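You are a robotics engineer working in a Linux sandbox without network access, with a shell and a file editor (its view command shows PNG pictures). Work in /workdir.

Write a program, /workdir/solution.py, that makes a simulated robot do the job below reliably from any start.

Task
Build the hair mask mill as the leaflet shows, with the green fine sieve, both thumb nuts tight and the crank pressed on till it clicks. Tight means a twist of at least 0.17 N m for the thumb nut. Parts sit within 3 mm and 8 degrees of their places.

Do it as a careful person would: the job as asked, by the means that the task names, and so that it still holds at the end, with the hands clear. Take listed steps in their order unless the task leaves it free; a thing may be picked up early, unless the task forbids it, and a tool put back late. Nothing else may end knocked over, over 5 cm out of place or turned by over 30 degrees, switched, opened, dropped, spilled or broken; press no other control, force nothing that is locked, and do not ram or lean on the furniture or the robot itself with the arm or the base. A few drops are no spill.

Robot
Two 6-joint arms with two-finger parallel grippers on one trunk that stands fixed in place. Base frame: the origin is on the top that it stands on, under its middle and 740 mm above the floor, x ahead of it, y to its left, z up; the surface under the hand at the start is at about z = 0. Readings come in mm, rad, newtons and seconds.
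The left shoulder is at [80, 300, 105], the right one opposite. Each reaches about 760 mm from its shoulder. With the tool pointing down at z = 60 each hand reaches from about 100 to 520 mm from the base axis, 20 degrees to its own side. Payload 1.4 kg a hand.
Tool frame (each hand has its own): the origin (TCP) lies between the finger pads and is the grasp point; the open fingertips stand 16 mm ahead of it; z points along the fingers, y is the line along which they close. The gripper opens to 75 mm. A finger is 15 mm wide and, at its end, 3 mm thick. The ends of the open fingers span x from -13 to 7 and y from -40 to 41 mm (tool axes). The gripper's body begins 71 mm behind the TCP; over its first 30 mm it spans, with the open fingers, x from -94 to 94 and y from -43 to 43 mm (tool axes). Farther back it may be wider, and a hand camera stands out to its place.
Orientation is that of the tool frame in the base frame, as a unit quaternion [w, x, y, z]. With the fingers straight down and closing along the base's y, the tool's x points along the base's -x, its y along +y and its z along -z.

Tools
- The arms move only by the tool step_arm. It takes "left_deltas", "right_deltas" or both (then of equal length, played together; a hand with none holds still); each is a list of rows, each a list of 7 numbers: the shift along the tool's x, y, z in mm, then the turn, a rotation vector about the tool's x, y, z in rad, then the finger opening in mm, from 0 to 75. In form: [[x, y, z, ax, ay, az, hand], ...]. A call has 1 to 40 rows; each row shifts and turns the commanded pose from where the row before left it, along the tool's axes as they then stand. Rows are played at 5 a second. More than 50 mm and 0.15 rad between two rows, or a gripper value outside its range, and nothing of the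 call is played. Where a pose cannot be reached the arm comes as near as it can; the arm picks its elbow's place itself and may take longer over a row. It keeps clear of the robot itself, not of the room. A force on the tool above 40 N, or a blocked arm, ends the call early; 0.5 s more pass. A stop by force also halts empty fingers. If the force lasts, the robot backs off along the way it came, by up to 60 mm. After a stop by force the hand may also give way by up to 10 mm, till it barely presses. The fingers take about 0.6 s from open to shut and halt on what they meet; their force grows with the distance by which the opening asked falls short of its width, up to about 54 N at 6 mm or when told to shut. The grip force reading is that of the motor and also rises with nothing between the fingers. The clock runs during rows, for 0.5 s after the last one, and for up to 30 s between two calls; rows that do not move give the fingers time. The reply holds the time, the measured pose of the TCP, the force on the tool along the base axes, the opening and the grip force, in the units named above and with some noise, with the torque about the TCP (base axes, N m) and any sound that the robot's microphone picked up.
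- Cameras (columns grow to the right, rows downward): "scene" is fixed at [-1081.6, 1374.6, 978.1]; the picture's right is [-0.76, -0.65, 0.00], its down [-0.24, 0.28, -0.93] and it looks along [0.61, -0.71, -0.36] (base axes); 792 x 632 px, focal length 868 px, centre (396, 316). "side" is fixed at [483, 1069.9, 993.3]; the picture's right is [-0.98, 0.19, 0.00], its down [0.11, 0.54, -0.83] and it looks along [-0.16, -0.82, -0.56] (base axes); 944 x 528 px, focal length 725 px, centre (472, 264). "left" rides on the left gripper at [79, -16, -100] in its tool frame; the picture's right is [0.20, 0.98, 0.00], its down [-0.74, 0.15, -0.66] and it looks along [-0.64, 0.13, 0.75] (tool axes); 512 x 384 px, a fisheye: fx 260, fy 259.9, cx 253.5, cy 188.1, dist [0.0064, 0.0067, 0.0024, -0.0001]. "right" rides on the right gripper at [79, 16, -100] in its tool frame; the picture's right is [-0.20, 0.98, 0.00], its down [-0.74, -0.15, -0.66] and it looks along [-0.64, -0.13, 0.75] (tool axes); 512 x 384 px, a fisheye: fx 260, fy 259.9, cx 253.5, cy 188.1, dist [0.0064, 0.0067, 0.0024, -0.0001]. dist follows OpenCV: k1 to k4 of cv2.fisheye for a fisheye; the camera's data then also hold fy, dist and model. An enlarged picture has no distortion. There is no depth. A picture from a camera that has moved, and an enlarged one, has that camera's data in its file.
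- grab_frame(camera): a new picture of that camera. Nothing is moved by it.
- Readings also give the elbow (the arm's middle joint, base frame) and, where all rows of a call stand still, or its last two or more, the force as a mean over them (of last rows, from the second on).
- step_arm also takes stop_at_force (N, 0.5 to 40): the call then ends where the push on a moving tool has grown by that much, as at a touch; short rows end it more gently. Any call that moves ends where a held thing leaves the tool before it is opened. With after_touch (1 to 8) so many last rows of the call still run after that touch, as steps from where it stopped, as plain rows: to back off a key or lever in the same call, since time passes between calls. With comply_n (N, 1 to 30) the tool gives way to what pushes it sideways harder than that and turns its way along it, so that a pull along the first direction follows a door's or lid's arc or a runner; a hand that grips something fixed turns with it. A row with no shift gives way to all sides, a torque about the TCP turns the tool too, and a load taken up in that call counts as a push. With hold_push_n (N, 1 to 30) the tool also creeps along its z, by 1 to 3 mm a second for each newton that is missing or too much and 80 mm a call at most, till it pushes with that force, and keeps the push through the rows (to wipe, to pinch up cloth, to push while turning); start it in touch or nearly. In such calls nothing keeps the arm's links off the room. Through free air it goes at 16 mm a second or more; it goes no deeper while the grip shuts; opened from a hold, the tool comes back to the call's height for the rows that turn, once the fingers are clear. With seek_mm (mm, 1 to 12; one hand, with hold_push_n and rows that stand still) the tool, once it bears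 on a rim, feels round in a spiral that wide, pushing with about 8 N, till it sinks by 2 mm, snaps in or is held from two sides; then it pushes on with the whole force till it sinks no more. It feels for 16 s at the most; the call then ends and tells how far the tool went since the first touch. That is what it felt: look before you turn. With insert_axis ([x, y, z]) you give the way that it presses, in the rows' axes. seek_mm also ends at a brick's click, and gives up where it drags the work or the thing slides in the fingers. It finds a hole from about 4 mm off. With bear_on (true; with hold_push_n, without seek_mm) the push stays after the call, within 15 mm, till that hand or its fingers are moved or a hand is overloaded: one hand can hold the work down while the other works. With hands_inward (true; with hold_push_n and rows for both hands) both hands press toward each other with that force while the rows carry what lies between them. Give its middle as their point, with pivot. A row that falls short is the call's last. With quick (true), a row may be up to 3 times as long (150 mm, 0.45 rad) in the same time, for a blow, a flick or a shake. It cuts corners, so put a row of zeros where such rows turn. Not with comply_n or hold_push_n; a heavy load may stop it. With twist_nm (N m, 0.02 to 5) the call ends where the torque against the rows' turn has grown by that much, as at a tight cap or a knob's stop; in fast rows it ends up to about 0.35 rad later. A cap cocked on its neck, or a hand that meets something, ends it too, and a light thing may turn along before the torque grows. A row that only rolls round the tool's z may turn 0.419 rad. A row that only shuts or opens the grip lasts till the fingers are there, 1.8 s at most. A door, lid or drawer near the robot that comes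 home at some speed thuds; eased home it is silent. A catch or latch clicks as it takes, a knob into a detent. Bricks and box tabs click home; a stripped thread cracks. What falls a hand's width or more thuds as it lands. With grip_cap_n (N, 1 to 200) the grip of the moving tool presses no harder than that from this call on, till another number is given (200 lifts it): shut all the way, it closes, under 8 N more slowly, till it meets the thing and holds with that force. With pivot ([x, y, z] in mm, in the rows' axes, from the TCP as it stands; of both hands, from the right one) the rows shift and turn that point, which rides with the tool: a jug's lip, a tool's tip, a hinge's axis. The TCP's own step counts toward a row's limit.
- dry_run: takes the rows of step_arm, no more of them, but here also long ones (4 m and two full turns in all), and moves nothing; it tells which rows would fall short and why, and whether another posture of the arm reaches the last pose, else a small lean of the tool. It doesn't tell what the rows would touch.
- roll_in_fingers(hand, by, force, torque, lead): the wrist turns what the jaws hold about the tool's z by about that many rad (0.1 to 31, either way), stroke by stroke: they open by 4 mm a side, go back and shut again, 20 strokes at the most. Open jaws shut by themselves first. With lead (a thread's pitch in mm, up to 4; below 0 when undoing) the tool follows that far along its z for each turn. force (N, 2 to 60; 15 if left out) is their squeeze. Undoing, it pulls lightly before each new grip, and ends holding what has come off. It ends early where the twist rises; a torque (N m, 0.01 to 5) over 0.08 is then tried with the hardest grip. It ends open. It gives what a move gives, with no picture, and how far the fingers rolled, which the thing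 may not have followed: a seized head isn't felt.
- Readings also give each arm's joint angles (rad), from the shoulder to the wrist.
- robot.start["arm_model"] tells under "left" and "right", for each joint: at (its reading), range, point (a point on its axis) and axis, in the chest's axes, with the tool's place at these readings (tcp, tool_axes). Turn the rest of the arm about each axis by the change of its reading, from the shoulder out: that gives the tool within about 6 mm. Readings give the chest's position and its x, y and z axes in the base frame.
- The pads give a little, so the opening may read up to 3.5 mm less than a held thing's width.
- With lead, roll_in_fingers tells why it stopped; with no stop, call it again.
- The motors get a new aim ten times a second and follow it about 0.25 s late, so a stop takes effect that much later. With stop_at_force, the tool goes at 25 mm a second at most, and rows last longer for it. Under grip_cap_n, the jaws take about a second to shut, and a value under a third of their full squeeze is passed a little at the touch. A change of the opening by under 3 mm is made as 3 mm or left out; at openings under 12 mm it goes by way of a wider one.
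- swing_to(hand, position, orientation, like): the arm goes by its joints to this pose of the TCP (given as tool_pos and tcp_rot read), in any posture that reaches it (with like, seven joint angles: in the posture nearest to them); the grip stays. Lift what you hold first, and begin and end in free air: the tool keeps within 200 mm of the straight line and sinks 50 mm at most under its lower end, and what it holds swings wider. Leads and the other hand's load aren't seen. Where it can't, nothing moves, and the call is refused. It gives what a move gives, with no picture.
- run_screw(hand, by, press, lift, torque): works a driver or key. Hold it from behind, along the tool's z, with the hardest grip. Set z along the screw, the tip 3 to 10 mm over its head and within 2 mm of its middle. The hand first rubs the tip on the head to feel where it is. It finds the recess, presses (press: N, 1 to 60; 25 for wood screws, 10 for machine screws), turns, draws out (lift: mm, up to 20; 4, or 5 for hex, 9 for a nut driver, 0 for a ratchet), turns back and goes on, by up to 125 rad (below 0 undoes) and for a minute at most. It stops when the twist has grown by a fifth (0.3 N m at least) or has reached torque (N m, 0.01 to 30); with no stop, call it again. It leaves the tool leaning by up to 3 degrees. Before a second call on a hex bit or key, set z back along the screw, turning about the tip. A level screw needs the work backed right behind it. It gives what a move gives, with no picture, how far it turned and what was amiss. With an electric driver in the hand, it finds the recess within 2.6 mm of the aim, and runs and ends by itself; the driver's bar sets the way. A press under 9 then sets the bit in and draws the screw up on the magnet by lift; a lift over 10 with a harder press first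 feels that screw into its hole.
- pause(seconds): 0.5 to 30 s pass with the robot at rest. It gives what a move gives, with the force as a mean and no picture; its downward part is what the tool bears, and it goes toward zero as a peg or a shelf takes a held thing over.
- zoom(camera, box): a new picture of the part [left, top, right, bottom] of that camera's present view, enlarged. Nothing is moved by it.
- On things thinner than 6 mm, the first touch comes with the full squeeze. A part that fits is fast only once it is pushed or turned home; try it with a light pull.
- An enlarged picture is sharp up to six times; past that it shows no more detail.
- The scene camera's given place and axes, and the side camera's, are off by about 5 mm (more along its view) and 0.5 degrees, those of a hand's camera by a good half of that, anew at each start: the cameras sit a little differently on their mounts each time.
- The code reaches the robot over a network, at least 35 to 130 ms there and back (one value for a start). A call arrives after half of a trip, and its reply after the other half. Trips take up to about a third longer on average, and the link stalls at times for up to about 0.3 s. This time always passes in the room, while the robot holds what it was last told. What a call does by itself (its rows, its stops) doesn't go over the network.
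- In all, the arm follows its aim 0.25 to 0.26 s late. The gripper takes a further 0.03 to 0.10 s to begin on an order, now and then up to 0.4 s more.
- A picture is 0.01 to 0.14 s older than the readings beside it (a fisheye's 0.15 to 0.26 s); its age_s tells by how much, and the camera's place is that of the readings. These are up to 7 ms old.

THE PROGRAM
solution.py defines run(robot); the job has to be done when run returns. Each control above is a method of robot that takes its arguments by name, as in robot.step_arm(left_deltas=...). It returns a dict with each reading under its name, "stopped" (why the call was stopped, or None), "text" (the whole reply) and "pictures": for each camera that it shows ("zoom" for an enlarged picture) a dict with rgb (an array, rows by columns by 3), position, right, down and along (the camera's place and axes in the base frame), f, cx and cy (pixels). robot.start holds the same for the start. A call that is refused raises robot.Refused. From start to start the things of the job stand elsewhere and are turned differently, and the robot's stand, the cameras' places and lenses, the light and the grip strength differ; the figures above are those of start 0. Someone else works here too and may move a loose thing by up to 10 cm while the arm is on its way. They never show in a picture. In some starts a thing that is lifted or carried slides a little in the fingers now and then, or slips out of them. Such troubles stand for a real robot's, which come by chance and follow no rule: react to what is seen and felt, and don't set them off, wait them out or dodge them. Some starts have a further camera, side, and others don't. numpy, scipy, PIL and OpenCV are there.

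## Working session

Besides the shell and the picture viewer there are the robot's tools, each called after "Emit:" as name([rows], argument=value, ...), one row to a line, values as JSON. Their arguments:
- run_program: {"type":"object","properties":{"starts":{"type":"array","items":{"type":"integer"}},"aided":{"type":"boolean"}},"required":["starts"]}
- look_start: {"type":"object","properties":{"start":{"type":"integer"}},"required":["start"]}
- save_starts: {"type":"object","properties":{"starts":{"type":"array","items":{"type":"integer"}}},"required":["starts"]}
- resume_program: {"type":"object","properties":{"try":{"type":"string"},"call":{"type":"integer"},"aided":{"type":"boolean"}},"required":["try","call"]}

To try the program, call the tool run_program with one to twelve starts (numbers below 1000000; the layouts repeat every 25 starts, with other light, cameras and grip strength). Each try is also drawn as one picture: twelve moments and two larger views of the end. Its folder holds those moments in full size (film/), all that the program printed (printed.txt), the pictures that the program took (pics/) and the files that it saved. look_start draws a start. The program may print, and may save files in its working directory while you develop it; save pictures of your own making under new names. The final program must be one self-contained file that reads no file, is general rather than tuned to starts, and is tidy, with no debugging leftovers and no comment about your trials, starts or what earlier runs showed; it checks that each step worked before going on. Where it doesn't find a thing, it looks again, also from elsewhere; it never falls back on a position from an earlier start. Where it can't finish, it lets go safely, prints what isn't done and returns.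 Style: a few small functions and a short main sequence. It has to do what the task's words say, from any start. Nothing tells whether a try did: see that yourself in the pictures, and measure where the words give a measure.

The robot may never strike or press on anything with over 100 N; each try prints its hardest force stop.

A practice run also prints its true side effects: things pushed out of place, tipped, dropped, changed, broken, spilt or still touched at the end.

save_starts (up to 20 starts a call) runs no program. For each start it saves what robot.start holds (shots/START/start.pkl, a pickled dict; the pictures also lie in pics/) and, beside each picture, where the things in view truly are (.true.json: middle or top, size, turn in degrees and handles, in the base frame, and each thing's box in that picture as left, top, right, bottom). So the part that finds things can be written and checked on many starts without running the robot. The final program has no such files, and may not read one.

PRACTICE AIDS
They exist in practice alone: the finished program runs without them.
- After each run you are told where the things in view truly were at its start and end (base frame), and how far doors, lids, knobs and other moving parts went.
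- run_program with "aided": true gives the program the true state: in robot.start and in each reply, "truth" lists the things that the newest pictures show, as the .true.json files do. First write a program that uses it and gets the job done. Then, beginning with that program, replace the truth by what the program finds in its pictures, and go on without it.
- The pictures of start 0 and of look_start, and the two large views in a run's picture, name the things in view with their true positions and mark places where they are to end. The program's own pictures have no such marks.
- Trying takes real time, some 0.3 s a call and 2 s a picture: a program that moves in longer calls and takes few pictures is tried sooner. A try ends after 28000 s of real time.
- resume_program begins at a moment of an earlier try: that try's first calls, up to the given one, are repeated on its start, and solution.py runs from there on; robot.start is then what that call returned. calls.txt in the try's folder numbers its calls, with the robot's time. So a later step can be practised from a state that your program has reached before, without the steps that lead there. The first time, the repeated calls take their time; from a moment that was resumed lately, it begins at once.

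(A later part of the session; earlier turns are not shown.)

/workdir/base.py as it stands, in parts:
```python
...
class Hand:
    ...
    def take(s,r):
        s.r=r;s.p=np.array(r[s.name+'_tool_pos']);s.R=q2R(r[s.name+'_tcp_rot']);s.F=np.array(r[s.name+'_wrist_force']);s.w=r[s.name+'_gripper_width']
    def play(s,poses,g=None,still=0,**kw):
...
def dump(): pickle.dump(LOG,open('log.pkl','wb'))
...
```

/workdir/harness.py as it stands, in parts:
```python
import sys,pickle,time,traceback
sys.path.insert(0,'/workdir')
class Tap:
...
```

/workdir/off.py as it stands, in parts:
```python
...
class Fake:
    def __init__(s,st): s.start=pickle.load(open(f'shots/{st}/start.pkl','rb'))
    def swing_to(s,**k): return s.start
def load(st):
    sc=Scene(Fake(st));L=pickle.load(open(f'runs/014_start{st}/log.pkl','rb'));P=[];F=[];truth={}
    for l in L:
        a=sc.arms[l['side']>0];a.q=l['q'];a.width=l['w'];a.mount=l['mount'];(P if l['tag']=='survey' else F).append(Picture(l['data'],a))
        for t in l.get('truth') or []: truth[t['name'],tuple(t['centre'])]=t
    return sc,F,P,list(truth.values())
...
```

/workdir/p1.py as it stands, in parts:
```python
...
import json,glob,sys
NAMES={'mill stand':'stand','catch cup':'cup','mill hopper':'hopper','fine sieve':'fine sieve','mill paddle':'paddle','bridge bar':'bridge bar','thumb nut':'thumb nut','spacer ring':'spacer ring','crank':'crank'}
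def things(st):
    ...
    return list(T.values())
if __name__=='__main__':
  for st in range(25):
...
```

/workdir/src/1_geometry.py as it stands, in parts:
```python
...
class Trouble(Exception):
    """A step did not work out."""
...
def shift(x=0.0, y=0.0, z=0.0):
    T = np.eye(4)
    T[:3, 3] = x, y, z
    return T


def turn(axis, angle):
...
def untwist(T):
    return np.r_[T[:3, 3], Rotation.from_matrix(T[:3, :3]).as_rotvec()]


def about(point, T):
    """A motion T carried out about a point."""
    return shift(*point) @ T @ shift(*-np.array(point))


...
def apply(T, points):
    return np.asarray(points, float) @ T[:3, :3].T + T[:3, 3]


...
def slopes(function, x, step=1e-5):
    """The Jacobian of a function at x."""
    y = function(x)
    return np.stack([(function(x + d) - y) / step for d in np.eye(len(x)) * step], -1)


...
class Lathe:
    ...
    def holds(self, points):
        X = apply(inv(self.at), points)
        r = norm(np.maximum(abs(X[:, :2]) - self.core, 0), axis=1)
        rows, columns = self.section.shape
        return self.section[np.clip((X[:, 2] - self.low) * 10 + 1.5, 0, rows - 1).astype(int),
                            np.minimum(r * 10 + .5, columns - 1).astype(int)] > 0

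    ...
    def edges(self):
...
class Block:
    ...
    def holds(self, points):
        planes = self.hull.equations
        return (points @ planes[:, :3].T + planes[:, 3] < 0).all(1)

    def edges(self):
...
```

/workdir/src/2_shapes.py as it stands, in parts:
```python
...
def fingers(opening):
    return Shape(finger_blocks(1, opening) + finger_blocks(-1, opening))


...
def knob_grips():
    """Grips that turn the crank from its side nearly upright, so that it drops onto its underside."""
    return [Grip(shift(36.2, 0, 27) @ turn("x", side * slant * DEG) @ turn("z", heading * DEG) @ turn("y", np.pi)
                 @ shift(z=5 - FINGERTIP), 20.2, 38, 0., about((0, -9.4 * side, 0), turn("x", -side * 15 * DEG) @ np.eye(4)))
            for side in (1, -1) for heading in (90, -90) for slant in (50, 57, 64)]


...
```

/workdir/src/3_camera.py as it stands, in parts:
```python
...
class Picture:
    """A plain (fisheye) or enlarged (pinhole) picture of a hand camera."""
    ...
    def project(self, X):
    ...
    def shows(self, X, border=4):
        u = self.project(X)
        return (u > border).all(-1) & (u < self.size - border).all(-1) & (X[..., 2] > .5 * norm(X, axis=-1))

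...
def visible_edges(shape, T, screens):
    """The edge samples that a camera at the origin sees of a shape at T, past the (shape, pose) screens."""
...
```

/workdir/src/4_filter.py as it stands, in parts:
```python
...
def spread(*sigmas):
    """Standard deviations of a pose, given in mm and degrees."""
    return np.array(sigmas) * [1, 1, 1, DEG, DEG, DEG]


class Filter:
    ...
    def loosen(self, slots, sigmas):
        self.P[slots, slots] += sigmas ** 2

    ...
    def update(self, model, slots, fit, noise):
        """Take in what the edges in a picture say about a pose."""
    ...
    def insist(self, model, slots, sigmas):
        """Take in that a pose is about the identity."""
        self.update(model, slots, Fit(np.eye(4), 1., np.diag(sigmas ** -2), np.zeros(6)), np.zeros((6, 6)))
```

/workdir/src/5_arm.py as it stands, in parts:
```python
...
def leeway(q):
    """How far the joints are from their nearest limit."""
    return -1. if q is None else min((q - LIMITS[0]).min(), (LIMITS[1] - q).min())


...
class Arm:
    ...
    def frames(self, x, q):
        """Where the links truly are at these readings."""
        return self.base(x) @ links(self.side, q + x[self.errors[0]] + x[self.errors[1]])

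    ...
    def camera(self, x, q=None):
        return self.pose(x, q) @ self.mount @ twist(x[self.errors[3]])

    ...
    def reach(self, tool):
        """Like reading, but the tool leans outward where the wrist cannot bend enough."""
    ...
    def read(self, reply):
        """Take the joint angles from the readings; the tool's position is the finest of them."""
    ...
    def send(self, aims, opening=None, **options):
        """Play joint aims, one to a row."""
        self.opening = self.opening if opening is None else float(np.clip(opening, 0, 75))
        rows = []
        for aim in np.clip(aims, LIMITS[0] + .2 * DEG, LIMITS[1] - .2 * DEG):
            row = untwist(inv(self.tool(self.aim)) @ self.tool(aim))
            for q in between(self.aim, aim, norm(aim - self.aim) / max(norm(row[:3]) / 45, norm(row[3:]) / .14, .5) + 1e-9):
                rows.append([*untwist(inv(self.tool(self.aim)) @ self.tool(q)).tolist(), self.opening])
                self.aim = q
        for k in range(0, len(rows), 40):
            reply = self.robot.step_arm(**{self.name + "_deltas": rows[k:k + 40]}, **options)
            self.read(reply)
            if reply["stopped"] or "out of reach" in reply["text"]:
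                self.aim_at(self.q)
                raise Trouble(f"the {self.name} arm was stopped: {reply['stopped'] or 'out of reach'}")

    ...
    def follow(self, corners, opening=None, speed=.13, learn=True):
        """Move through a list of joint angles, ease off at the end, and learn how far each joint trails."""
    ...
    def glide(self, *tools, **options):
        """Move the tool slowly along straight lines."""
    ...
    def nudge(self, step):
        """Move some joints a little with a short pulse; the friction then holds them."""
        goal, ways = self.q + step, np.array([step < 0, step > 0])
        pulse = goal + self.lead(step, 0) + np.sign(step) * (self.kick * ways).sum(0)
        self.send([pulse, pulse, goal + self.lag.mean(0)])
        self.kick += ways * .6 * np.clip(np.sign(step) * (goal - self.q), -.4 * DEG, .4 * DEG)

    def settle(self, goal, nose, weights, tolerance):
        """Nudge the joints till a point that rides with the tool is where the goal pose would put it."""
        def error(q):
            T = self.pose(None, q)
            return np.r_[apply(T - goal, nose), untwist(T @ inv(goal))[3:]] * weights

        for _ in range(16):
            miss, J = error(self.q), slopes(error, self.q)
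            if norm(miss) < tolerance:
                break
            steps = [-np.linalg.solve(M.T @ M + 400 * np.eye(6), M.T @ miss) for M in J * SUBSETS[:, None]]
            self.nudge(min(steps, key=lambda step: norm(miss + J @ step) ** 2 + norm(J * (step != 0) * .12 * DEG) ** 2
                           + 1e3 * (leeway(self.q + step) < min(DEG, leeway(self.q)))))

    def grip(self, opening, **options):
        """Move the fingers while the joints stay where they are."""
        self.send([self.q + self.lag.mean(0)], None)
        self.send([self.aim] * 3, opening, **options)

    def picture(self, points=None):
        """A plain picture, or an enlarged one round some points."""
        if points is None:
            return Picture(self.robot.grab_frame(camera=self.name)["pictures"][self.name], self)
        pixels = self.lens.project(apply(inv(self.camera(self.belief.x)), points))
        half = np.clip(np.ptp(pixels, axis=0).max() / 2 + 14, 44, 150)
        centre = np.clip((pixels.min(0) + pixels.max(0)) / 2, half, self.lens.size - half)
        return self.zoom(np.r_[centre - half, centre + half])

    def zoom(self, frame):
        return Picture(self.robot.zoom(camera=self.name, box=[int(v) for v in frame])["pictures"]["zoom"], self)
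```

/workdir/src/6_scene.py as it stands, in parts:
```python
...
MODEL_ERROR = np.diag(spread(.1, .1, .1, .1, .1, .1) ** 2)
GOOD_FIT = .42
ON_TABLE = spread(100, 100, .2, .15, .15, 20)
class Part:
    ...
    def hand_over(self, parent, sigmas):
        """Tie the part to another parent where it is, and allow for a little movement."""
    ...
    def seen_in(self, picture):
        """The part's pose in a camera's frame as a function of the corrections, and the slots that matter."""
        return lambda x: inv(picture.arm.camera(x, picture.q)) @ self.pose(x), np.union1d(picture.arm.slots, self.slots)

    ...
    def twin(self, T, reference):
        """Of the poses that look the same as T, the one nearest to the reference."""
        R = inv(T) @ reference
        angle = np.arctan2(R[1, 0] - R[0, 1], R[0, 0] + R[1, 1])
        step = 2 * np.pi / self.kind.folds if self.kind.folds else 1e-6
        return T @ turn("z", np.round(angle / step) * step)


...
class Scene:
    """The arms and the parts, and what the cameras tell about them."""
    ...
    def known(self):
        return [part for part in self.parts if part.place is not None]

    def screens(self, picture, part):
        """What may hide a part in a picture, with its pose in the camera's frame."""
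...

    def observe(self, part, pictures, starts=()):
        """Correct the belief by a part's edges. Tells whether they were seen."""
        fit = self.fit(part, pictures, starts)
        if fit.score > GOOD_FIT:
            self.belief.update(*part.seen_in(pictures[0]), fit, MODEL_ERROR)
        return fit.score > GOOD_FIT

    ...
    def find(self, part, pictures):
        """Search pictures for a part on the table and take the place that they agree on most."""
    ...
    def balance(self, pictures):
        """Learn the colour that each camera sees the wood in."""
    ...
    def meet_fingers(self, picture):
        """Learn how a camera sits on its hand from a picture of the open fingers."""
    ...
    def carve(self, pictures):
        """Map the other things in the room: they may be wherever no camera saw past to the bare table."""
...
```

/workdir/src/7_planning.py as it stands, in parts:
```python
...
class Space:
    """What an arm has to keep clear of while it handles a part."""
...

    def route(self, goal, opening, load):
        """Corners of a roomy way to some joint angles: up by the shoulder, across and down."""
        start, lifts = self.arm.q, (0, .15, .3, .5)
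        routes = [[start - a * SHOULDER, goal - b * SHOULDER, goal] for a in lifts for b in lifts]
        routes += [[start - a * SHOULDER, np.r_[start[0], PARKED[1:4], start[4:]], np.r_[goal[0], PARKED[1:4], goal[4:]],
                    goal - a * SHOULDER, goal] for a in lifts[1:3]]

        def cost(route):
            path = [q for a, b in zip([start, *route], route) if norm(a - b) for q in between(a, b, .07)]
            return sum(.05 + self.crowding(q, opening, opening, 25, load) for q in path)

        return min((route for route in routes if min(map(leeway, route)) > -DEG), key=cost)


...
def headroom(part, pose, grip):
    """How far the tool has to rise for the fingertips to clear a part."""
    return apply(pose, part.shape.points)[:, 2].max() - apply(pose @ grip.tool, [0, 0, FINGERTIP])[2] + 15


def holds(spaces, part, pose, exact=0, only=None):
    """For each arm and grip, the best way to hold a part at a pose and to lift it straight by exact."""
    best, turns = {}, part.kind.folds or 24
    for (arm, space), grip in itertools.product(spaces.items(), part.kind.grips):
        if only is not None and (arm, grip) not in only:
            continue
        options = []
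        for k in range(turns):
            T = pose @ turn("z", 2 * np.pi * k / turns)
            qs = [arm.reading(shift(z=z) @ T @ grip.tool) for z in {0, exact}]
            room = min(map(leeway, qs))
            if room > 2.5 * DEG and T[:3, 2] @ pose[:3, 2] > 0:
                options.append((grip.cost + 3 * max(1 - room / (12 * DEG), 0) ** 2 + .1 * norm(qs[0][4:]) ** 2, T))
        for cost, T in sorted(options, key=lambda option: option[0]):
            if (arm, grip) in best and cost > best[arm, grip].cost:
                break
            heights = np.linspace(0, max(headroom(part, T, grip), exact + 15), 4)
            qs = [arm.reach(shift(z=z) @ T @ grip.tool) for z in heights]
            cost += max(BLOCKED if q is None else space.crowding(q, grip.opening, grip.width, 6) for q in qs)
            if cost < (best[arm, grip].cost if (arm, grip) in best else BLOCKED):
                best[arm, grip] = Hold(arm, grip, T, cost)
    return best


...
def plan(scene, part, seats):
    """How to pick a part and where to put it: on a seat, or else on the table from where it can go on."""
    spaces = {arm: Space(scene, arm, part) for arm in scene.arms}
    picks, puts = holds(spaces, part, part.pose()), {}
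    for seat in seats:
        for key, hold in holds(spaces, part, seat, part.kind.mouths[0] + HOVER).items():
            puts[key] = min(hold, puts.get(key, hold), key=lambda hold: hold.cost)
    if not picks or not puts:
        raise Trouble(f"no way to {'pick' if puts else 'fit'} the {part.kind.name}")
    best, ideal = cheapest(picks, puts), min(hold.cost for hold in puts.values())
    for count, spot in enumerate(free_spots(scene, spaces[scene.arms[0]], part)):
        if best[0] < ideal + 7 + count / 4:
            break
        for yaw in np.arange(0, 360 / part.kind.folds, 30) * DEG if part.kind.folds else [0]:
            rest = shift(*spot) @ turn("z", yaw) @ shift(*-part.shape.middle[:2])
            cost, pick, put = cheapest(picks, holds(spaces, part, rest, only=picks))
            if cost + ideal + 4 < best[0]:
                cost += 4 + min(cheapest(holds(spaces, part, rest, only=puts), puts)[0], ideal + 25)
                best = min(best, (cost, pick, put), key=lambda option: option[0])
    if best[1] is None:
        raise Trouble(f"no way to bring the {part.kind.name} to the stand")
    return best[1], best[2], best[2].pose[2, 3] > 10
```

```bash
cd /workdir && cat > ed.py <<'EOF'
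def sub(f,a,b):
    s=open(f).read(); assert s.count(a)==1,(f,a,s.count(a)); open(f,'w').write(s.replace(a,b))
def between(f,a,b,new):
    s=open(f).read(); i=s.index(a); j=s.index(b,i) if b else len(s); open(f,'w').write(s[:i]+new+s[j:])
G,S,C,F,A,SC,P,K,M=['src/%s.py'%n for n in ('1_geometry','2_shapes','3_camera','4_filter','5_arm','6_scene','7_planning','8_skills','9_main')]
EOF
python3 - <<'EOF'
from ed import *
sub(S,'about((0, -9.4 * side, 0), turn("x", -side * 15 * DEG) @ np.eye(4)))','about((0, 9.4 * side, 0), turn("x", -side * 15 * DEG)))')
sub(P,'''def holds(spaces, part, pose, exact=0, only=None):
    """For each arm and grip, the best way to hold a part at a pose and to lift it straight by exact."""''','''def holds(spaces, part, pose, grips, exact=0):
    """For each (arm, grip), the best way to hold a part at a pose and to lift it straight by exact."""''')
sub(P,'''    for (arm, space), grip in itertools.product(spaces.items(), part.kind.grips):
        if only is not None and (arm, grip) not in only:
            continue
        options = []
        for k in range(turns):
            T = pose @ turn("z", 2 * np.pi * k / turns)
''','''    for arm, grip in grips:
        options, space = [], spaces[arm]
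        for k in range(turns):
            T = pose @ turn("z", 2 * np.pi * k / turns)
            T = T @ grip.tilt if grip.tilt is not None and T[2, 2] > .9 else T
''')
sub(P,'if room > 2.5 * DEG and T[:3, 2] @ pose[:3, 2] > 0:','if room > 2.5 * DEG:')
sub(P,'''    picks, puts = holds(spaces, part, part.pose()), {}
    for seat in seats:
        for key, hold in holds(spaces, part, seat, part.kind.mouths[0] + HOVER).items():
''','''    ways = list(itertools.product(scene.arms, part.kind.grips))
    picks, puts = holds(spaces, part, part.pose(), ways), {}
    for seat in seats:
        fitting = [(arm, grip) for arm, grip in ways if grip.tilt is None]
        for key, hold in holds(spaces, part, seat, fitting, part.kind.mouths[0][0] + HOVER).items():
''')
sub(P,'holds(spaces, part, rest, only=picks)','holds(spaces, part, rest, picks)')
sub(P,'holds(spaces, part, rest, only=puts)','holds(spaces, part, rest, puts)')
sub(SC,'''    def observe(self, part, pictures, starts=()):
        """Correct the belief by a part's edges. Tells whether they were seen."""
        fit = self.fit(part, pictures, starts)
''','''    def observe(self, part, pictures, starts=(), jump=None):
        """Correct the belief by a part's edges, allowing that it made a jump. Tells whether they were seen."""
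        fit = self.fit(part, pictures, starts)
        if jump is not None and fit.score < SURE_FIT:
            before = self.belief.P.copy()
            self.belief.loosen(part.own, jump)
            others = [shift(*step) @ part.pose() for step in np.r_[np.eye(3), -np.eye(3)] * jump[:3]]
            moved = self.fit(part, pictures, [*starts, *others])
            fit, self.belief.P = (moved, self.belief.P) if moved.score > max(fit.score + .06, GOOD_FIT) else (fit, before)
''')
sub(SC,'GOOD_FIT = .42','GOOD_FIT, SURE_FIT = .42, .7')
EOF
cat > src/8_skills.py <<'EOF'
# ---------------------------------------------------------------- moving and looking

VIEWS = np.array([[-.05, -.24, 1.72, 1.37, .66, .82], [.82, .1, 1.07, 1.3, .45, 1.46], [.71, -.02, 1.78, .41, .46, 1.89],
                  [-.14, -.06, 1.73, 1.24, .58, 1.93], [.42, -.36, 1.98, 1.38, .56, 1.92],
                  [.16, -.81, 2.09, 1.08, -.49, 1.7], [.38, -.18, 1.92, 1.39, -.81, -1.7]])
FREE = 1e3
NUDGED = spread(4, 4, .2, .15, .15, 6)
SLID = spread(2.5, 2.5, 2.5, 5, 5, 5)


def travel(scene, arm, goal, opening=None):
    """Go through free air to some joint angles, after the other arm has made room."""
    other = scene.arms[arm is scene.arms[0]]
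    if norm(other.q - PARKED) > .1:
        other.follow(Space(scene, other).route(PARKED, other.opening))
    if goal is None:
        raise Trouble(f"the {arm.name} arm cannot reach that far")
    arm.follow(Space(scene, arm).route(goal, max(arm.opening, opening or 0)), opening)


def tour(arm):
    """Pictures of the table from all of an arm's viewpoints."""
    pictures = []
    for view in VIEWS * [-arm.side, 1, 1, 1, -arm.side, -arm.side]:
        arm.follow([view], 0)
        pictures.append(arm.picture())
    arm.follow([PARKED])
    return pictures


def survey(scene):
    """Find all parts and map the room."""
    pictures = []
    for arm in scene.arms:
        arm.follow([arm.q - .35 * SHOULDER, PARKED])
    for arm in scene.arms:
        scene.meet_fingers(arm.zoom([150, 110, 370, 260]))
        pictures += tour(arm)
    scene.balance(pictures)
    for part in scene.parts:
        scene.find(part, pictures)
    stand = scene.stand
    if stand.place is None:
        raise Trouble("the stand was not found")
    if stand.pose()[1, 0] > 0:
        stand.place = stand.place @ turn("z", np.pi)
    scene.carve(pictures)


def look(arm, part, *more):
    """A plain picture, and one enlarged round a part and some more points."""
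    return [arm.picture(), arm.picture(np.vstack([apply(part.pose(), part.shape.points), *more]))]


def spot(scene, arm, part):
    """Look closely at a part that is to be picked up, and give up if it is not where it was."""
    before, pictures = part.pose(), look(arm, part)
    if len(part.kind.rests) > 1 or not scene.observe(part, pictures, jump=NUDGED):
        scene.find(part, pictures)
    if part.place is None or part.gap(part.pose(), before) > 15:
        raise Trouble(f"the {part.kind.name} is not where it was")


# ---------------------------------------------------------------- handling

def pick(scene, part, hold):
    arm, grip = hold.arm, hold.grip

    def aim(rise):
        return shift(z=rise) @ part.twin(part.pose(), hold.pose) @ grip.tool

    rise = headroom(part, hold.pose, grip)
    travel(scene, arm, arm.reach(aim(rise)), grip.opening)
    spot(scene, arm, part)
    arm.glide(aim(rise - 5), aim(6))
    if not scene.observe(part, look(arm, part), jump=NUDGED):
        raise Trouble(f"the {part.kind.name} is no longer between the fingers")
    arm.glide(aim(0))
    arm.settle(aim(0), [0, 0, FINGERTIP - 4], np.array([1, 1, 1, 25, 25, 25]), 1.5)
    arm.grip(0, grip_cap_n=part.kind.squeeze)
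    if not -4.5 < arm.width - grip.width < 2.5:
        raise Trouble(f"the fingers missed the {part.kind.name}")
    held = inv(part.pose()) @ part.twin(part.pose(), hold.pose) @ grip.tool
    part.hand_over(arm, spread(.7, 2, .7, 2, 2, 2))
    scene.belief.insist(lambda x: inv(arm.pose(x)) @ part.pose(x) @ held, part.slots, spread(FREE, .3, FREE, .7, FREE, .7))
    arm.glide(shift(z=20) @ arm.pose())
    watch(scene, part, look(arm, part))


def watch(scene, part, pictures):
    """See how a part sits in the fingers."""
    scene.belief.loosen(part.own, spread(.15, .05, .15, .1, .4, .1))
    if not scene.observe(part, pictures, jump=SLID):
        raise Trouble(f"the {part.kind.name} is not seen in the fingers")


def carrying(part, pose):
    """The tool's pose that brings a held part to a pose."""
    return pose @ inv(part.pose()) @ part.parent.pose()


def let_go(part, hold, parent, sigmas):
    """Open the fingers and rise clear of the part."""
    arm = hold.arm
    arm.grip(hold.grip.opening)
    part.hand_over(parent, sigmas)
    arm.glide(shift(z=headroom(part, hold.pose, hold.grip)) @ arm.pose())


def set_down(scene, part, hold):
    """Put a held part on the table."""
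    arm = hold.arm
    pose = matching(part, hold.pose, hold)
    travel(scene, arm, arm.reach(carrying(part, shift(z=30) @ pose)))
    watch(scene, part, look(arm, part))
    arm.glide(carrying(part, shift(z=-2) @ pose))
    let_go(part, hold, None, NUDGED)
    x, y = part.pose()[:2, 3]
    part.put(None, shift(x, y) @ turn("z", np.arctan2(*part.pose()[1::-1, 0])), ON_TABLE)


def matching(part, pose, hold):
    """Of the poses that look the same as a pose, the one that has the tool as planned."""
    return part.twin(pose, hold.pose @ hold.grip.tool @ inv(hold.arm.pose()) @ part.pose())


def line_up(scene, part, hold, seat, mouth, guide):
    """Bring a held part just over a mouth, so that the shoulder alone can sink it in. Gives the way down."""
    arm, stand = hold.arm, scene.stand
    for attempt in range(6):
        pose = matching(part, stand.pose() @ shift(z=mouth) @ seat, hold)
        pictures = look(arm, part, apply(pose, part.shape.points))
        watch(scene, part, pictures)
        seen = [other for other in mounted(scene) if scene.observe(other, pictures, jump=NUDGED if other is stand else None)]
        if guide not in seen:
            raise Trouble(f"the {guide.kind.name} is not seen")
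        pose = matching(part, stand.pose() @ shift(z=mouth) @ seat, hold)
        if guide is not stand:
            axis = guide.pose()
            pose[:2, 3] = apply(axis, [0, 0, pose[2, 3] - axis[2, 3]])[:2]
        q, nose = arm.reach(carrying(part, pose)), (inv(arm.pose()) @ part.pose())[:3, 3]
        if q is None:
            raise Trouble(f"the {part.kind.name} cannot be brought to its seat")
        down = SHOULDER / norm(pose[:2, 3] - arm.frames(scene.belief.x, q)[0, :2, 3])
        goal = arm.pose(None, q - HOVER * down)
        weights = np.array([1, 1, .3, 12, 12, 50 if part.kind.folds == 2 else 8])
        if arm.miss(goal, nose, weights) < (.6 if attempt < 3 else 1):
            break
        if arm.miss(goal, nose, weights) > 3:
            arm.glide(goal)
        arm.settle(goal, nose, weights, .45)
    return q, down


def mounted(scene):
    return [part for part in scene.parts if part is scene.stand or part.parent is scene.stand]


def height(scene, part, seat):
    """How far a part is above its seat."""
    return (inv(scene.stand.pose() @ seat) @ part.pose())[2, 3]


def thread(scene, part, hold, seat, mouth, guide):
    """Lower a held part through a mouth; where it catches on the rim, lift it and line it up anew."""
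    arm, depth = hold.arm, min(mouth + 1, 8)
    for _ in range(5):
        q, down = line_up(scene, part, hold, seat, mouth, guide)
        arm.follow([arm.q + down * (height(scene, part, seat) - mouth + depth)], speed=.02, learn=False)
        pictures = look(arm, part)
        watch(scene, part, pictures)
        scene.observe(scene.stand, pictures, jump=NUDGED)
        if height(scene, part, seat) < mouth - 2.5:
            return
        arm.follow([arm.q - down * (HOVER + 2)], learn=False)
    raise Trouble(f"the {part.kind.name} does not go on")


def fit_on(scene, part, hold):
    """Bring a held part onto its seat on the stand. Gives that seat."""
    arm, stand = hold.arm, scene.stand
    seat = min(part.kind.seats, key=lambda seat: norm((stand.pose() @ seat - hold.pose)[:3, 3]))

    def aim(rise):
        return carrying(part, matching(part, stand.pose() @ shift(z=rise) @ seat, hold))

    entry = max(part.kind.mouths[0][0], 125 - seat[2, 3]) + 15
    travel(scene, arm, arm.reach(aim(entry)))
    pictures = look(arm, part, apply(stand.pose(), box((-POST_X, POST_X), [0], [STUD_TOP])))
    watch(scene, part, pictures)
    if not scene.observe(stand, pictures, jump=NUDGED):
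        raise Trouble("the stand is not where it was")
    for mouth, name in part.kind.mouths:
        arm.glide(aim(mouth + HOVER + 2))
        thread(scene, part, hold, seat, mouth, next(other for other in scene.parts if other.kind.name == name))
    return seat


def lower_home(scene, part, hold, seat):
    """Lower a part that is on its guide the rest of the way, and let it go."""
    arm = hold.arm
    rest = height(scene, part, seat)
    if rest > 1:
        arm.glide(shift(z=-rest - 1) @ arm.pose(), speed=.03, learn=False)
    let_go(part, hold, scene.stand, NUDGED)
    check(scene, arm, part, seat)


def check(scene, arm, part, seat):
    """Look whether a part sits on its seat."""
    part.put(scene.stand, part.twin(seat, inv(scene.stand.pose()) @ part.pose()), spread(.7, .7, .4, .7, .7, 3))
    scene.belief.loosen(scene.stand.own, spread(.7, .7, 0, 0, 0, .5))
    pictures = look(arm, part)
    scene.observe(scene.stand, pictures, jump=NUDGED)
    if not scene.observe(part, pictures, jump=SLID) or height(scene, part, seat) > 2:
        raise Trouble(f"the {part.kind.name} does not sit on its seat")
EOF
cat > src/9_main.py <<'EOF'
# ---------------------------------------------------------------- the job

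def mount(scene, part):
    for _ in range(4):
        taken = [other.pose()[:3, 3] for other in mounted(scene) if other.kind is part.kind]
        seats = [T for T in scene.stand.pose() @ part.kind.seats if all(norm(T[:3, 3] - spot) > 20 for spot in taken)]
        first, second, final = plan(scene, part, seats)
        pick(scene, part, first)
        if not final:
            set_down(scene, part, second)
            continue
        seat = fit_on(scene, part, second)
        return lower_home(scene, part, second, seat)


def run(robot):
    scene = Scene(robot)
    survey(scene)
    for part in scene.parts[1:]:
        mount(scene, part)
EOF
python3 - <<'EOF'
from ed import *
between(A,'    def settle(self','    def grip(self','''    def error(self, q, goal, nose, weights):
        """How far a point that rides with the tool, and the tool's turn, are from where a goal pose has them."""
        T = self.pose(None, q)
        return np.r_[apply(T - goal, nose), untwist(T @ inv(goal))[3:]] * weights

    def miss(self, *target):
        return norm(self.error(self.q, *target))

    def settle(self, goal, nose, weights, tolerance):
        """Nudge the joints towards a goal pose, as few at a time as will do, since each one scatters."""
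        for _ in range(16):
            miss = self.error(self.q, goal, nose, weights)
            if norm(miss) < tolerance:
                break
            J = slopes(lambda q: self.error(q, goal, nose, weights), self.q)
            steps = [-np.linalg.solve(M.T @ M + 400 * np.eye(6), M.T @ miss) for M in J * SUBSETS[:, None]]
            self.nudge(min(steps, key=lambda step: norm(miss + J @ step) ** 2 + norm(J * (step != 0) * .12 * DEG) ** 2
                           + 1e3 * (leeway(self.q + step) < min(DEG, leeway(self.q)))))

''')
sub(P,'''    def route(self, goal, opening, load):
        """Corners of a roomy way to some joint angles: up by the shoulder, across and down."""
''','''    def route(self, goal, opening):
        """Corners of a roomy way to some joint angles: up by the shoulder, across and down."""
        load = np.vstack([np.zeros((0, 3))] + [apply(inv(self.arm.pose()) @ part.pose(), part.shape.points[::25])
                                               for part in self.scene.known() if part.parent is self.arm])
''')
EOF
cat > rig.py <<'EOF'
"""dev rig: loads src into module mill, logs, checkpoints"""
import sys,types,pickle,json,time,os,traceback,io,glob
sys.path.insert(0,'/workdir')
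import numpy as np,cv2,dev
np.set_printoptions(precision=2,suppress=True,linewidth=220)
mill=types.ModuleType('mill');sys.modules['mill']=mill;dev.load(mill.__dict__)
m=mill
NAMES={'stand':'mill stand','cup':'catch cup','hopper':'mill hopper','paddle':'mill paddle'}
class Tap:
    def __init__(s,robot,n=0):
        s._r=robot;s.start=robot.start;s.Refused=robot.Refused;s.n=n;s.truth=robot.start.get('truth');s.last=robot.start;s.t=0;s.pics=0
    def __getattr__(s,k):
        f=getattr(s._r,k)
        def g(**kw):
            r=f(**kw);s.n+=1
            if r.get('truth'): s.truth=r['truth']
            if 't' in r: s.t=r['t'];s.last=r
            s.pics+=k in('zoom','grab_frame')
            if r.get('stopped') or 'ound' in r['text'] or 'out of reach' in r['text']: say('!!',k,[l for l in r['text'].split('\n') if not l.startswith(('left_','right_','chest','t:','truth'))])
            return r
        return g
R=None;LOG=None;DEPTH=[0]
def say(*a,loud=False):
    line=f'{R.n if R else 0:4d} '+' '*DEPTH[0]+' '.join(str(x) for x in a)
    if LOG: LOG.write(line+'\n');LOG.flush()
    if loud or not LOG: print(line)
def consts():
    C={}
    for i,k in enumerate(m.KIT):
        C[f'k{i}']=k;C[f's{i}']=k.shape
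        for j,g in enumerate(k.grips): C[f'g{i}_{j}']=g
    return C
def dumps(obj):
    ids={id(v):k for k,v in consts().items()};ids[id(R)]='robot';f=io.BytesIO()
    class Pk(pickle.Pickler):
        def persistent_id(s,o): return ids.get(id(o))
    Pk(f).dump(obj);return f.getvalue()
def loads(b):
    C=consts();C['robot']=R
    class Un(pickle.Unpickler):
        def persistent_load(s,k): return C[k]
    return Un(io.BytesIO(b)).load()
def checkpoint(tag,*obj):
    if R is None or not hasattr(R,'_r'): return
    os.makedirs('ck',exist_ok=True);open(f'ck/{R.n:04d}_{tag}.pkl','wb').write(dumps(obj))
def wrap(owner,name,before=None,after=None):
    f=getattr(owner,name,None)
    if f is None: return
    def g(*a,**k):
        if before: before(*a,**k)
        DEPTH[0]+=1;t=time.process_time();n=R.n if R else 0
        try: r=f(*a,**k)
        except m.Trouble as e:
            DEPTH[0]-=1
            if not hasattr(e,'told'): e.told=1;say('TROUBLE in',name,e)
            raise
        DEPTH[0]-=1
        if after: after(r,time.process_time()-t,(R.n if R else 0)-n,*a,**k)
        return r
    setattr(owner,name,g)
def p6(T):
    v=m.untwist(T);return np.r_[v[:3],np.degrees(v[3:])].round(1)
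def truth(part):
    ts=[t for t in (R.truth or []) if t['name']==NAMES.get(part.kind.name,part.kind.name)]
    if not ts or part.place is None: return None
    return min(ts,key=lambda t:m.norm(part.pose()[:3,3]-t['centre']))
def tr(part):
    t=truth(part);return '' if t is None else f"true {t['centre']} y{t['yaw']} t{t.get('tilt')}"
def overlay(scene,pic):
    im=pic.rgb[...,::-1].copy();eye=m.inv(pic.arm.camera(scene.belief.x,pic.q))
    for p in scene.known():
        T=eye@p.pose()
        if not pic.shows(m.apply(T,p.shape.points[::10])).any(): continue
        X=m.apply(T,m.visible_edges(p.shape,T,scene.screens(pic,p))[:,:3])
        for u in pic.project(X[pic.shows(X)]): cv2.circle(im,tuple(np.round(u*8).astype(int)),5,(0,0,255),-1,cv2.LINE_AA,3)
    return im
LAST={}
def instrument():
    def fit_after(r,t,n,sc,part,pics,*a,**k): LAST['fit']=r.score;LAST.setdefault('fits',[]).append(round(r.score,2))
    wrap(m.Scene,'fit',None,fit_after)
    def ob_before(sc,part,pics,*a,**k):
        LAST['fits']=[];LAST['before']=part.seen_in(pics[0])[0](sc.belief.x)
        if len(pics)>1 or pics[0].lens is None: checkpoint('ob%d'%sc.parts.index(part),sc,part,pics,a,k) if CFG.get('keep') else None
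    def ob_after(r,t,n,sc,part,pics,*a,**k):
        if sc.room is None: return
        T=part.seen_in(pics[0])[0](sc.belief.x);d=m.apply(T-LAST['before'],part.shape.middle)
        say('obs',part.kind.name,r,LAST['fits'],'move',d.round(1),p6(m.inv(LAST['before'])@T)[3:],f'{t:.1f}s')
        LAST['pics']=pics,sc
    wrap(m.Scene,'observe',ob_before,ob_after)
    wrap(m.Scene,'find',None,lambda r,t,n,sc,part,pics:say('find',part.kind.name,r,part.pose()[:3,3].round(0) if r else '',tr(part),f'{t:.1f}s'))
    wrap(m.Arm,'settle',lambda arm,*a:LAST.update(miss=arm.miss(*a[:3])),lambda r,t,n,arm,*a:say('settle',f"{LAST['miss']:.2f} -> {arm.miss(*a[:3]):.2f} in {n}"))
    wrap(m.Arm,'grip',None,lambda r,t,n,arm,o,**k:say('grip',o,'->',arm.width,R.last[arm.name+'_grip_force']))
    wrap(m.Arm,'follow',None,lambda r,t,n,arm,c,*a,**k:say('follow',arm.name,np.array(c[-1]),'err',np.degrees(arm.q-c[-1]).round(1),'F',R.last[arm.name+'_wrist_force']))
    def hs(h): return f"{h.arm.name} z{(h.pose@h.grip.tool)[:3,2]} y{(h.pose@h.grip.tool)[:3,1]} at {h.pose[:3,3].round(0)} c{h.cost:.1f}"
    wrap(m,'plan',None,lambda r,t,n,sc,part,*a:say('plan',part.kind.name,hs(r[0]),'->',hs(r[1]),f'{t:.1f}s'))
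    wrap(m.Space,'route',None,lambda r,t,n,*a:say('route',len(r),f'{t:.1f}s'))
    def snap(*a,**k):
        if 'pics' in LAST and LOG:
            pics,sc=LAST.pop('pics');os.makedirs('ov',exist_ok=True)
            cv2.imwrite(f'ov/{LAST["n"]:04d}.jpg',np.hstack([np.pad(i,((0,512-i.shape[0]),(0,0),(0,0))) for i in (overlay(sc,p) for p in pics)]))
        LAST['n']=R.n+2
    if CFG.get('overlay',1):
        wrap(m,'look',snap);wrap(m.Arm,'send',lambda *a,**k:snap() if 'pics' in LAST else None);LAST['snap']=snap
    for name in ('pick','fit_on','set_down','lower_home','screw_on','tighten','press_on'):
        wrap(m,name,lambda sc,part,*a,name=name:(checkpoint(name,sc,part,*a),say(name.upper(),part.kind.name,tr(part))))
    wrap(m,'height',None,lambda r,t,n,sc,part,seat:say('rel',part.kind.name,p6(m.inv(part.twin(sc.stand.pose()@seat,part.pose()))@part.pose()),tr(part)))
    wrap(m,'mount',lambda sc,part:(checkpoint('mount%d'%sc.parts.index(part),sc,part),say('MOUNT',part.kind.name,f't={R.t:.0f} cpu={time.process_time():.0f}')))
CFG={}
def run(robot,main=None):
    global R,LOG
    CFG.update(json.load(open('/workdir/cfg.json')))
    R=Tap(robot);LOG=open('log.txt','w');instrument();t0=time.time()
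    try:
        if robot.start['t']>.5:
            src=[d for d in CFG['from'] if abs(call_time(*d)-robot.start['t'])<.11][0]
            R.n=src[1];f=sorted(glob.glob(f'/workdir/runs/{src[0]}/ck/{src[1]:04d}_{src[2]}*.pkl'))[-1]
            main(*loads(open(f,'rb').read()))
        else: m.run(R)
    except Exception as e:
        say('END',traceback.format_exc() if not isinstance(e,m.Trouble) else e,loud=True)
    finally:
        if 'snap' in LAST: LAST['snap']()
        say(f'calls {R.n} pics {R.pics} t {R.t:.0f} wall {time.time()-t0:.0f} cpu {time.process_time():.0f}',loud=True)
def call_time(run,n,*a):
    return float([l.split()[1] for l in open(f'/workdir/runs/{run}/calls.txt') if l.split()[0]==str(n)][0])
EOF
cat > p2.py <<'EOF'
# offline: survey from logs, then plan every part
import rig,pickle,sys,time,os
from rig import *
class Fake:
    n=0;truth=None
    def __init__(s,st): s.start=pickle.load(open(f'shots/{st}/start.pkl','rb'))
    def swing_to(s,**k): return s.start
def scene_of(st):
    rig.R=Fake(st)
    if os.path.exists(f'sc{st}.pkl'): return loads(open(f'sc{st}.pkl','rb').read())
    sc=m.Scene(rig.R);P=[]
    for l in pickle.load(open(f'runs/014_start{st}/log.pkl','rb')):
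        a=sc.arms[l['side']>0];a.q=l['q'];a.width=l['w'];a.mount=l['mount'];p=m.Picture(l['data'],a)
        P.append(p) if l['tag']=='survey' else sc.meet_fingers(p)
    sc.balance(P)
    for p in sc.parts: sc.find(p,P)
    if sc.stand.pose()[1,0]>0: sc.stand.place=sc.stand.place@m.turn('z',np.pi)
    sc.carve(P)
    for a in sc.arms: a.q=m.PARKED
    open(f'sc{st}.pkl','wb').write(dumps(sc));return sc
if __name__=='__main__':
  def hs(h): return f"{h.arm.name[0]} lean{np.degrees(np.arccos(-(h.pose@h.grip.tool)[2,2])):.0f} at {h.pose[:2,3].round(0)} c{h.cost:.1f}"
  for st in map(int,sys.argv[1:]):
    sc=scene_of(st);print('==',st,sc.stand.pose()[:3,3])
    for part in sc.parts[1:]:
        for k in range(3):
            taken=[o.pose()[:3,3] for o in m.mounted(sc) if o.kind is part.kind]
            seats=[T for T in sc.stand.pose()@part.kind.seats if all(m.norm(T[:3,3]-s)>20 for s in taken)]
            t=time.process_time()
            try: a,b,final=m.plan(sc,part,seats)
            except m.Trouble as e: print(part.kind.name,e,part.pose()[:3,3]);part.put(sc.stand,m.inv(sc.stand.pose())@seats[0],m.ON_TABLE);break
            print(f'{part.kind.name:12s}',hs(a),'->',hs(b),f'{time.process_time()-t:.1f}s')
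            if final: part.put(sc.stand,m.inv(sc.stand.pose())@b.pose,m.ON_TABLE);break
            part.put(None,m.shift(*b.pose[:2,3])@m.turn('z',np.arctan2(*b.pose[1::-1,0])),m.ON_TABLE)
EOF
export OMP_NUM_THREADS=1; (python3 p2.py 3 5 9 11 > a.txt 2>&1 & python3 p2.py 12 14 21 22 > b.txt 2>&1; wait); cat a.txt b.txt
```

```text
== 3 [ 341.6  -299.83    0.05]
cup          r lean20 at [ 137. -535.] c10.2 -> r lean20 at [ 342. -300.] c9.0 4.2s
hopper       r lean15 at [ 390. -554.] c1.4 -> r lean15 at [ 342. -300.] c17.7 0.1s
fine sieve   r lean30 at [ 135. -638.] c2.4 -> r lean30 at [ 342. -300.] c10.7 0.7s
paddle       r lean30 at [ 220. -341.] c16.6 -> r lean30 at [ 342. -300.] c11.6 47.0s
bridge bar no way to fit the bridge bar [ 485.79 -490.88   -0.  ]
thumb nut    r lean15 at [ 335. -118.] c0.2 -> r lean15 at [ 343. -360.] c13.4 0.7s
thumb nut    l lean30 at [ 200. -247.] c3.3 -> l lean30 at [ 315. -140.] c0.5 10.8s
thumb nut    r lean15 at [ 315. -140.] c0.4 -> r lean15 at [ 341. -240.] c13.4 0.7s
spacer ring  r lean15 at [ 286. -551.] c0.2 -> r lean15 at [ 342. -300.] c17.8 0.5s
crank no way to fit the crank [ 460.75 -149.38    0.02]
== 5 [278.54  45.53   0.05]
cup          r lean15 at [ 344. -354.] c0.2 -> r lean15 at [ 385. -175.] c1.7 1.8s
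cup          r lean0 at [ 385. -175.] c1.2 -> r lean0 at [279.  46.] c1.2 1.3s
hopper       l lean20 at [  24. -128.] c1.4 -> l lean20 at [279.  45.] c9.6 0.2s
fine sieve   l lean30 at [ 277. -200.] c0.7 -> l lean30 at [279.  45.] c9.3 6.7s
paddle       r lean10 at [ 151. -267.] c16.8 -> r lean10 at [279.  45.] c2.1 58.3s
bridge bar   r lean20 at [430.   8.] c15.9 -> r lean20 at [279.  45.] c9.1 2.5s
thumb nut    r lean30 at [276. 231.] c2.6 -> r lean30 at [279. 105.] c2.1 1.2s
thumb nut    r lean10 at [185. 182.] c3.0 -> r lean10 at [278. -15.] c13.0 7.8s
spacer ring  r lean15 at [ 357. -282.] c0.2 -> r lean15 at [279.  45.] c9.9 0.7s
crank        l lean26 at [439. 310.] c13.6 -> l lean49 at [ 159. -183.] c1.1 4.7s
crank        l lean30 at [ 159. -183.] c2.4 -> l lean30 at [279.  45.] c14.2 0.7s
== 9 [221.34 -49.09   0.14]
cup          l lean15 at [107.   1.] c0.1 -> l lean15 at [221. -49.] c4.0 1.4s
hopper       r lean10 at [ 248. -302.] c19.6 -> r lean10 at [221. -49.] c8.7 5.8s
fine sieve   r lean0 at [215. 109.] c0.1 -> r lean0 at [280.  70.] c0.1 7.2s
fine sieve   l lean0 at [280.  70.] c1.5 -> l lean0 at [221. -49.] c0.8 1.5s
paddle       r lean0 at [ 405. -422.] c0.1 -> r lean0 at [221. -49.] c16.2 59.6s
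bridge bar   l lean10 at [354. -21.] c15.4 -> l lean10 at [221. -49.] c0.8 2.4s
thumb nut    r lean15 at [179. 182.] c0.4 -> r lean15 at [220.  11.] c8.3 3.5s
thumb nut    l lean15 at [  59. -143.] c0.5 -> l lean15 at [ 223. -109.] c1.9 1.0s
spacer ring  l lean20 at [ 305. -167.] c0.4 -> l lean20 at [221. -49.] c2.3 1.0s
crank        l lean33 at [274. 145.] c5.8 -> l lean42 at [354. 140.] c4.0 2.6s
crank        l lean10 at [354. 140.] c4.1 -> l lean10 at [222. -49.] c2.2 0.1s
== 11 [ 329.09 -102.39    0.08]
cup          r lean15 at [ 426. -411.] c0.4 -> r lean15 at [ 329. -102.] c3.6 0.8s
hopper       l lean0 at [204. -86.] c0.6 -> l lean0 at [ 140. -105.] c0.4 3.4s
hopper       l lean20 at [ 140. -105.] c2.0 -> l lean20 at [ 329. -102.] c1.4 0.2s
fine sieve   r lean0 at [301.  90.] c0.1 -> r lean0 at [ 329. -102.] c3.9 0.9s
paddle       r lean15 at [ 199. -392.] c16.4 -> r lean15 at [210. -35.] c0.9 105.1s
paddle       l lean30 at [210. -35.] c2.2 -> l lean30 at [ 329. -102.] c0.9 1.1s
bridge bar   l lean30 at [435. -45.] c0.7 -> l lean30 at [ 329. -102.] c0.6 0.1s
thumb nut    l lean20 at [390. 123.] c1.0 -> l lean20 at [329. -42.] c2.1 0.8s
thumb nut    r lean15 at [ 355. -269.] c0.2 -> r lean15 at [ 329. -162.] c13.2 0.6s
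spacer ring  r lean15 at [ 410. -280.] c0.2 -> r lean15 at [ 455. -140.] c1.2 4.9s
spacer ring  l lean30 at [ 455. -140.] c0.6 -> l lean30 at [ 329. -102.] c1.7 0.7s
crank        l lean40 at [570.  84.] c0.1 -> l lean35 at [393.  50.] c0.6 0.3s
crank        r lean10 at [393.  50.] c0.6 -> r lean10 at [ 329. -102.] c17.7 0.1s
== 12 [275.45  49.27   0.09]
cup          r lean15 at [ 235. -354.] c13.3 -> r lean15 at [140. 105.] c0.9 8.9s
cup          r lean10 at [140. 105.] c0.5 -> r lean10 at [275.  49.] c0.2 1.3s
hopper       l lean30 at [ 342. -194.] c3.9 -> l lean30 at [ 350. -175.] c0.6 3.8s
hopper       l lean20 at [ 350. -175.] c0.3 -> l lean20 at [275.  49.] c14.1 3.9s
fine sieve   l lean0 at [123. -75.] c0.1 -> l lean0 at [275.  49.] c5.3 1.1s
paddle       l lean0 at [ 103. -175.] c3.2 -> l lean0 at [275.  49.] c7.7 12.1s
bridge bar   l lean0 at [219. 231.] c11.4 -> l lean0 at [490. 210.] c0.5 1.1s
bridge bar   l lean30 at [490. 210.] c0.6 -> l lean30 at [275.  49.] c16.8 1.0s
thumb nut    l lean15 at [423.  59.] c1.2 -> l lean15 at [276. -11.] c6.0 1.1s
thumb nut    r lean20 at [116.  35.] c3.4 -> r lean20 at [275. 109.] c1.9 1.0s
spacer ring  r lean15 at [ 303. -343.] c1.5 -> r lean15 at [275.  49.] c6.2 0.6s
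crank        l lean40 at [365. 212.] c10.9 -> l lean35 at [171. 105.] c1.8 6.7s
crank        r lean20 at [171. 105.] c1.3 -> r lean20 at [275.  49.] c5.8 0.1s
== 14 [ 334.08 -203.25    0.07]
cup          l lean30 at [ 219. -155.] c0.7 -> l lean30 at [315. -35.] c0.8 8.9s
cup          r lean15 at [315. -35.] c0.4 -> r lean15 at [ 334. -203.] c5.7 0.8s
hopper       r lean15 at [ 370. -457.] c1.6 -> r lean15 at [ 334. -203.] c22.5 0.1s
fine sieve   r lean30 at [ 459. -286.] c4.7 -> r lean30 at [ 334. -203.] c10.8 0.8s
paddle       r lean20 at [  65. -422.] c16.4 -> r lean20 at [ 334. -203.] c11.8 44.8s
bridge bar   l lean15 at [149.   9.] c1.4 -> l lean15 at [210.   0.] c0.2 0.7s
bridge bar   r lean15 at [210.   0.] c0.1 -> r lean15 at [ 334. -203.] c23.8 0.1s
thumb nut    l lean30 at [453.  29.] c0.6 -> l lean30 at [ 335. -143.] c1.4 0.7s
thumb nut    r lean30 at [533.  -6.] c0.5 -> r lean30 at [ 334. -263.] c13.6 0.4s
spacer ring  r lean20 at [ 392. -556.] c0.5 -> r lean20 at [ 334. -203.] c12.4 0.4s
crank no way to pick the crank [452.13 -93.57   9.65]
== 21 [ 334.38 -205.32    0.12]
cup          r lean15 at [ 177. -548.] c4.0 -> r lean15 at [ 334. -205.] c9.3 0.8s
hopper       r lean15 at [ 356. -463.] c1.3 -> r lean15 at [ 334. -205.] c22.3 0.1s
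fine sieve   r lean0 at [ 410. -616.] c3.7 -> r lean0 at [ 334. -205.] c9.0 0.8s
paddle       r lean20 at [ 302. -627.] c5.2 -> r lean20 at [ 334. -205.] c12.9 0.8s
bridge bar   r lean15 at [ 429. -241.] c8.6 -> r lean15 at [ 334. -205.] c23.0 0.9s
thumb nut    r lean30 at [ 545. -120.] c1.9 -> r lean30 at [ 455. -140.] c0.7 1.2s
thumb nut    l lean30 at [ 455. -140.] c0.5 -> l lean30 at [ 334. -145.] c1.4 0.9s
thumb nut    r lean15 at [279. -51.] c0.1 -> r lean15 at [ 334. -265.] c13.9 0.9s
spacer ring  r lean30 at [ 478. -500.] c1.8 -> r lean30 at [ 334. -205.] c14.5 0.6s
crank        l lean40 at [ 243. -130.] c0.5 -> l lean35 at [261. -62.] c0.2 1.3s
crank        r lean15 at [261. -62.] c2.4 -> r lean15 at [ 334. -205.] c22.9 0.2s
== 22 [233.09 -97.66   0.14]
cup          r lean30 at [ 221. -436.] c15.9 -> r lean30 at [420. 105.] c0.5 14.2s
cup          l lean10 at [420. 105.] c2.8 -> l lean10 at [233. -98.] c2.0 1.1s
hopper       r lean20 at [ 296. -295.] c17.2 -> r lean20 at [233. -98.] c19.0 3.9s
fine sieve   r lean15 at [  60. -479.] c11.7 -> r lean15 at [315.   0.] c0.2 30.3s
fine sieve   l lean10 at [315.   0.] c5.9 -> l lean10 at [233. -98.] c2.2 1.6s
paddle       l lean30 at [  82. -175.] c6.2 -> l lean30 at [233. -98.] c8.8 4.6s
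bridge bar   r lean20 at [340.  72.] c0.5 -> r lean20 at [233. -98.] c14.6 0.1s
thumb nut    l lean30 at [329. -56.] c5.4 -> l lean30 at [ 234. -158.] c3.9 1.7s
thumb nut    r lean15 at [217.  46.] c0.2 -> r lean15 at [232. -38.] c14.5 1.1s
spacer ring  r lean15 at [ 389. -405.] c0.4 -> r lean15 at [233. -98.] c16.2 0.6s
crank        r lean26 at [91. 25.] c0.1 -> r lean49 at [260. 132.] c0.4 2.4s
crank        r lean20 at [260. 132.] c0.4 -> r lean20 at [233. -98.] c14.9 0.1s
```

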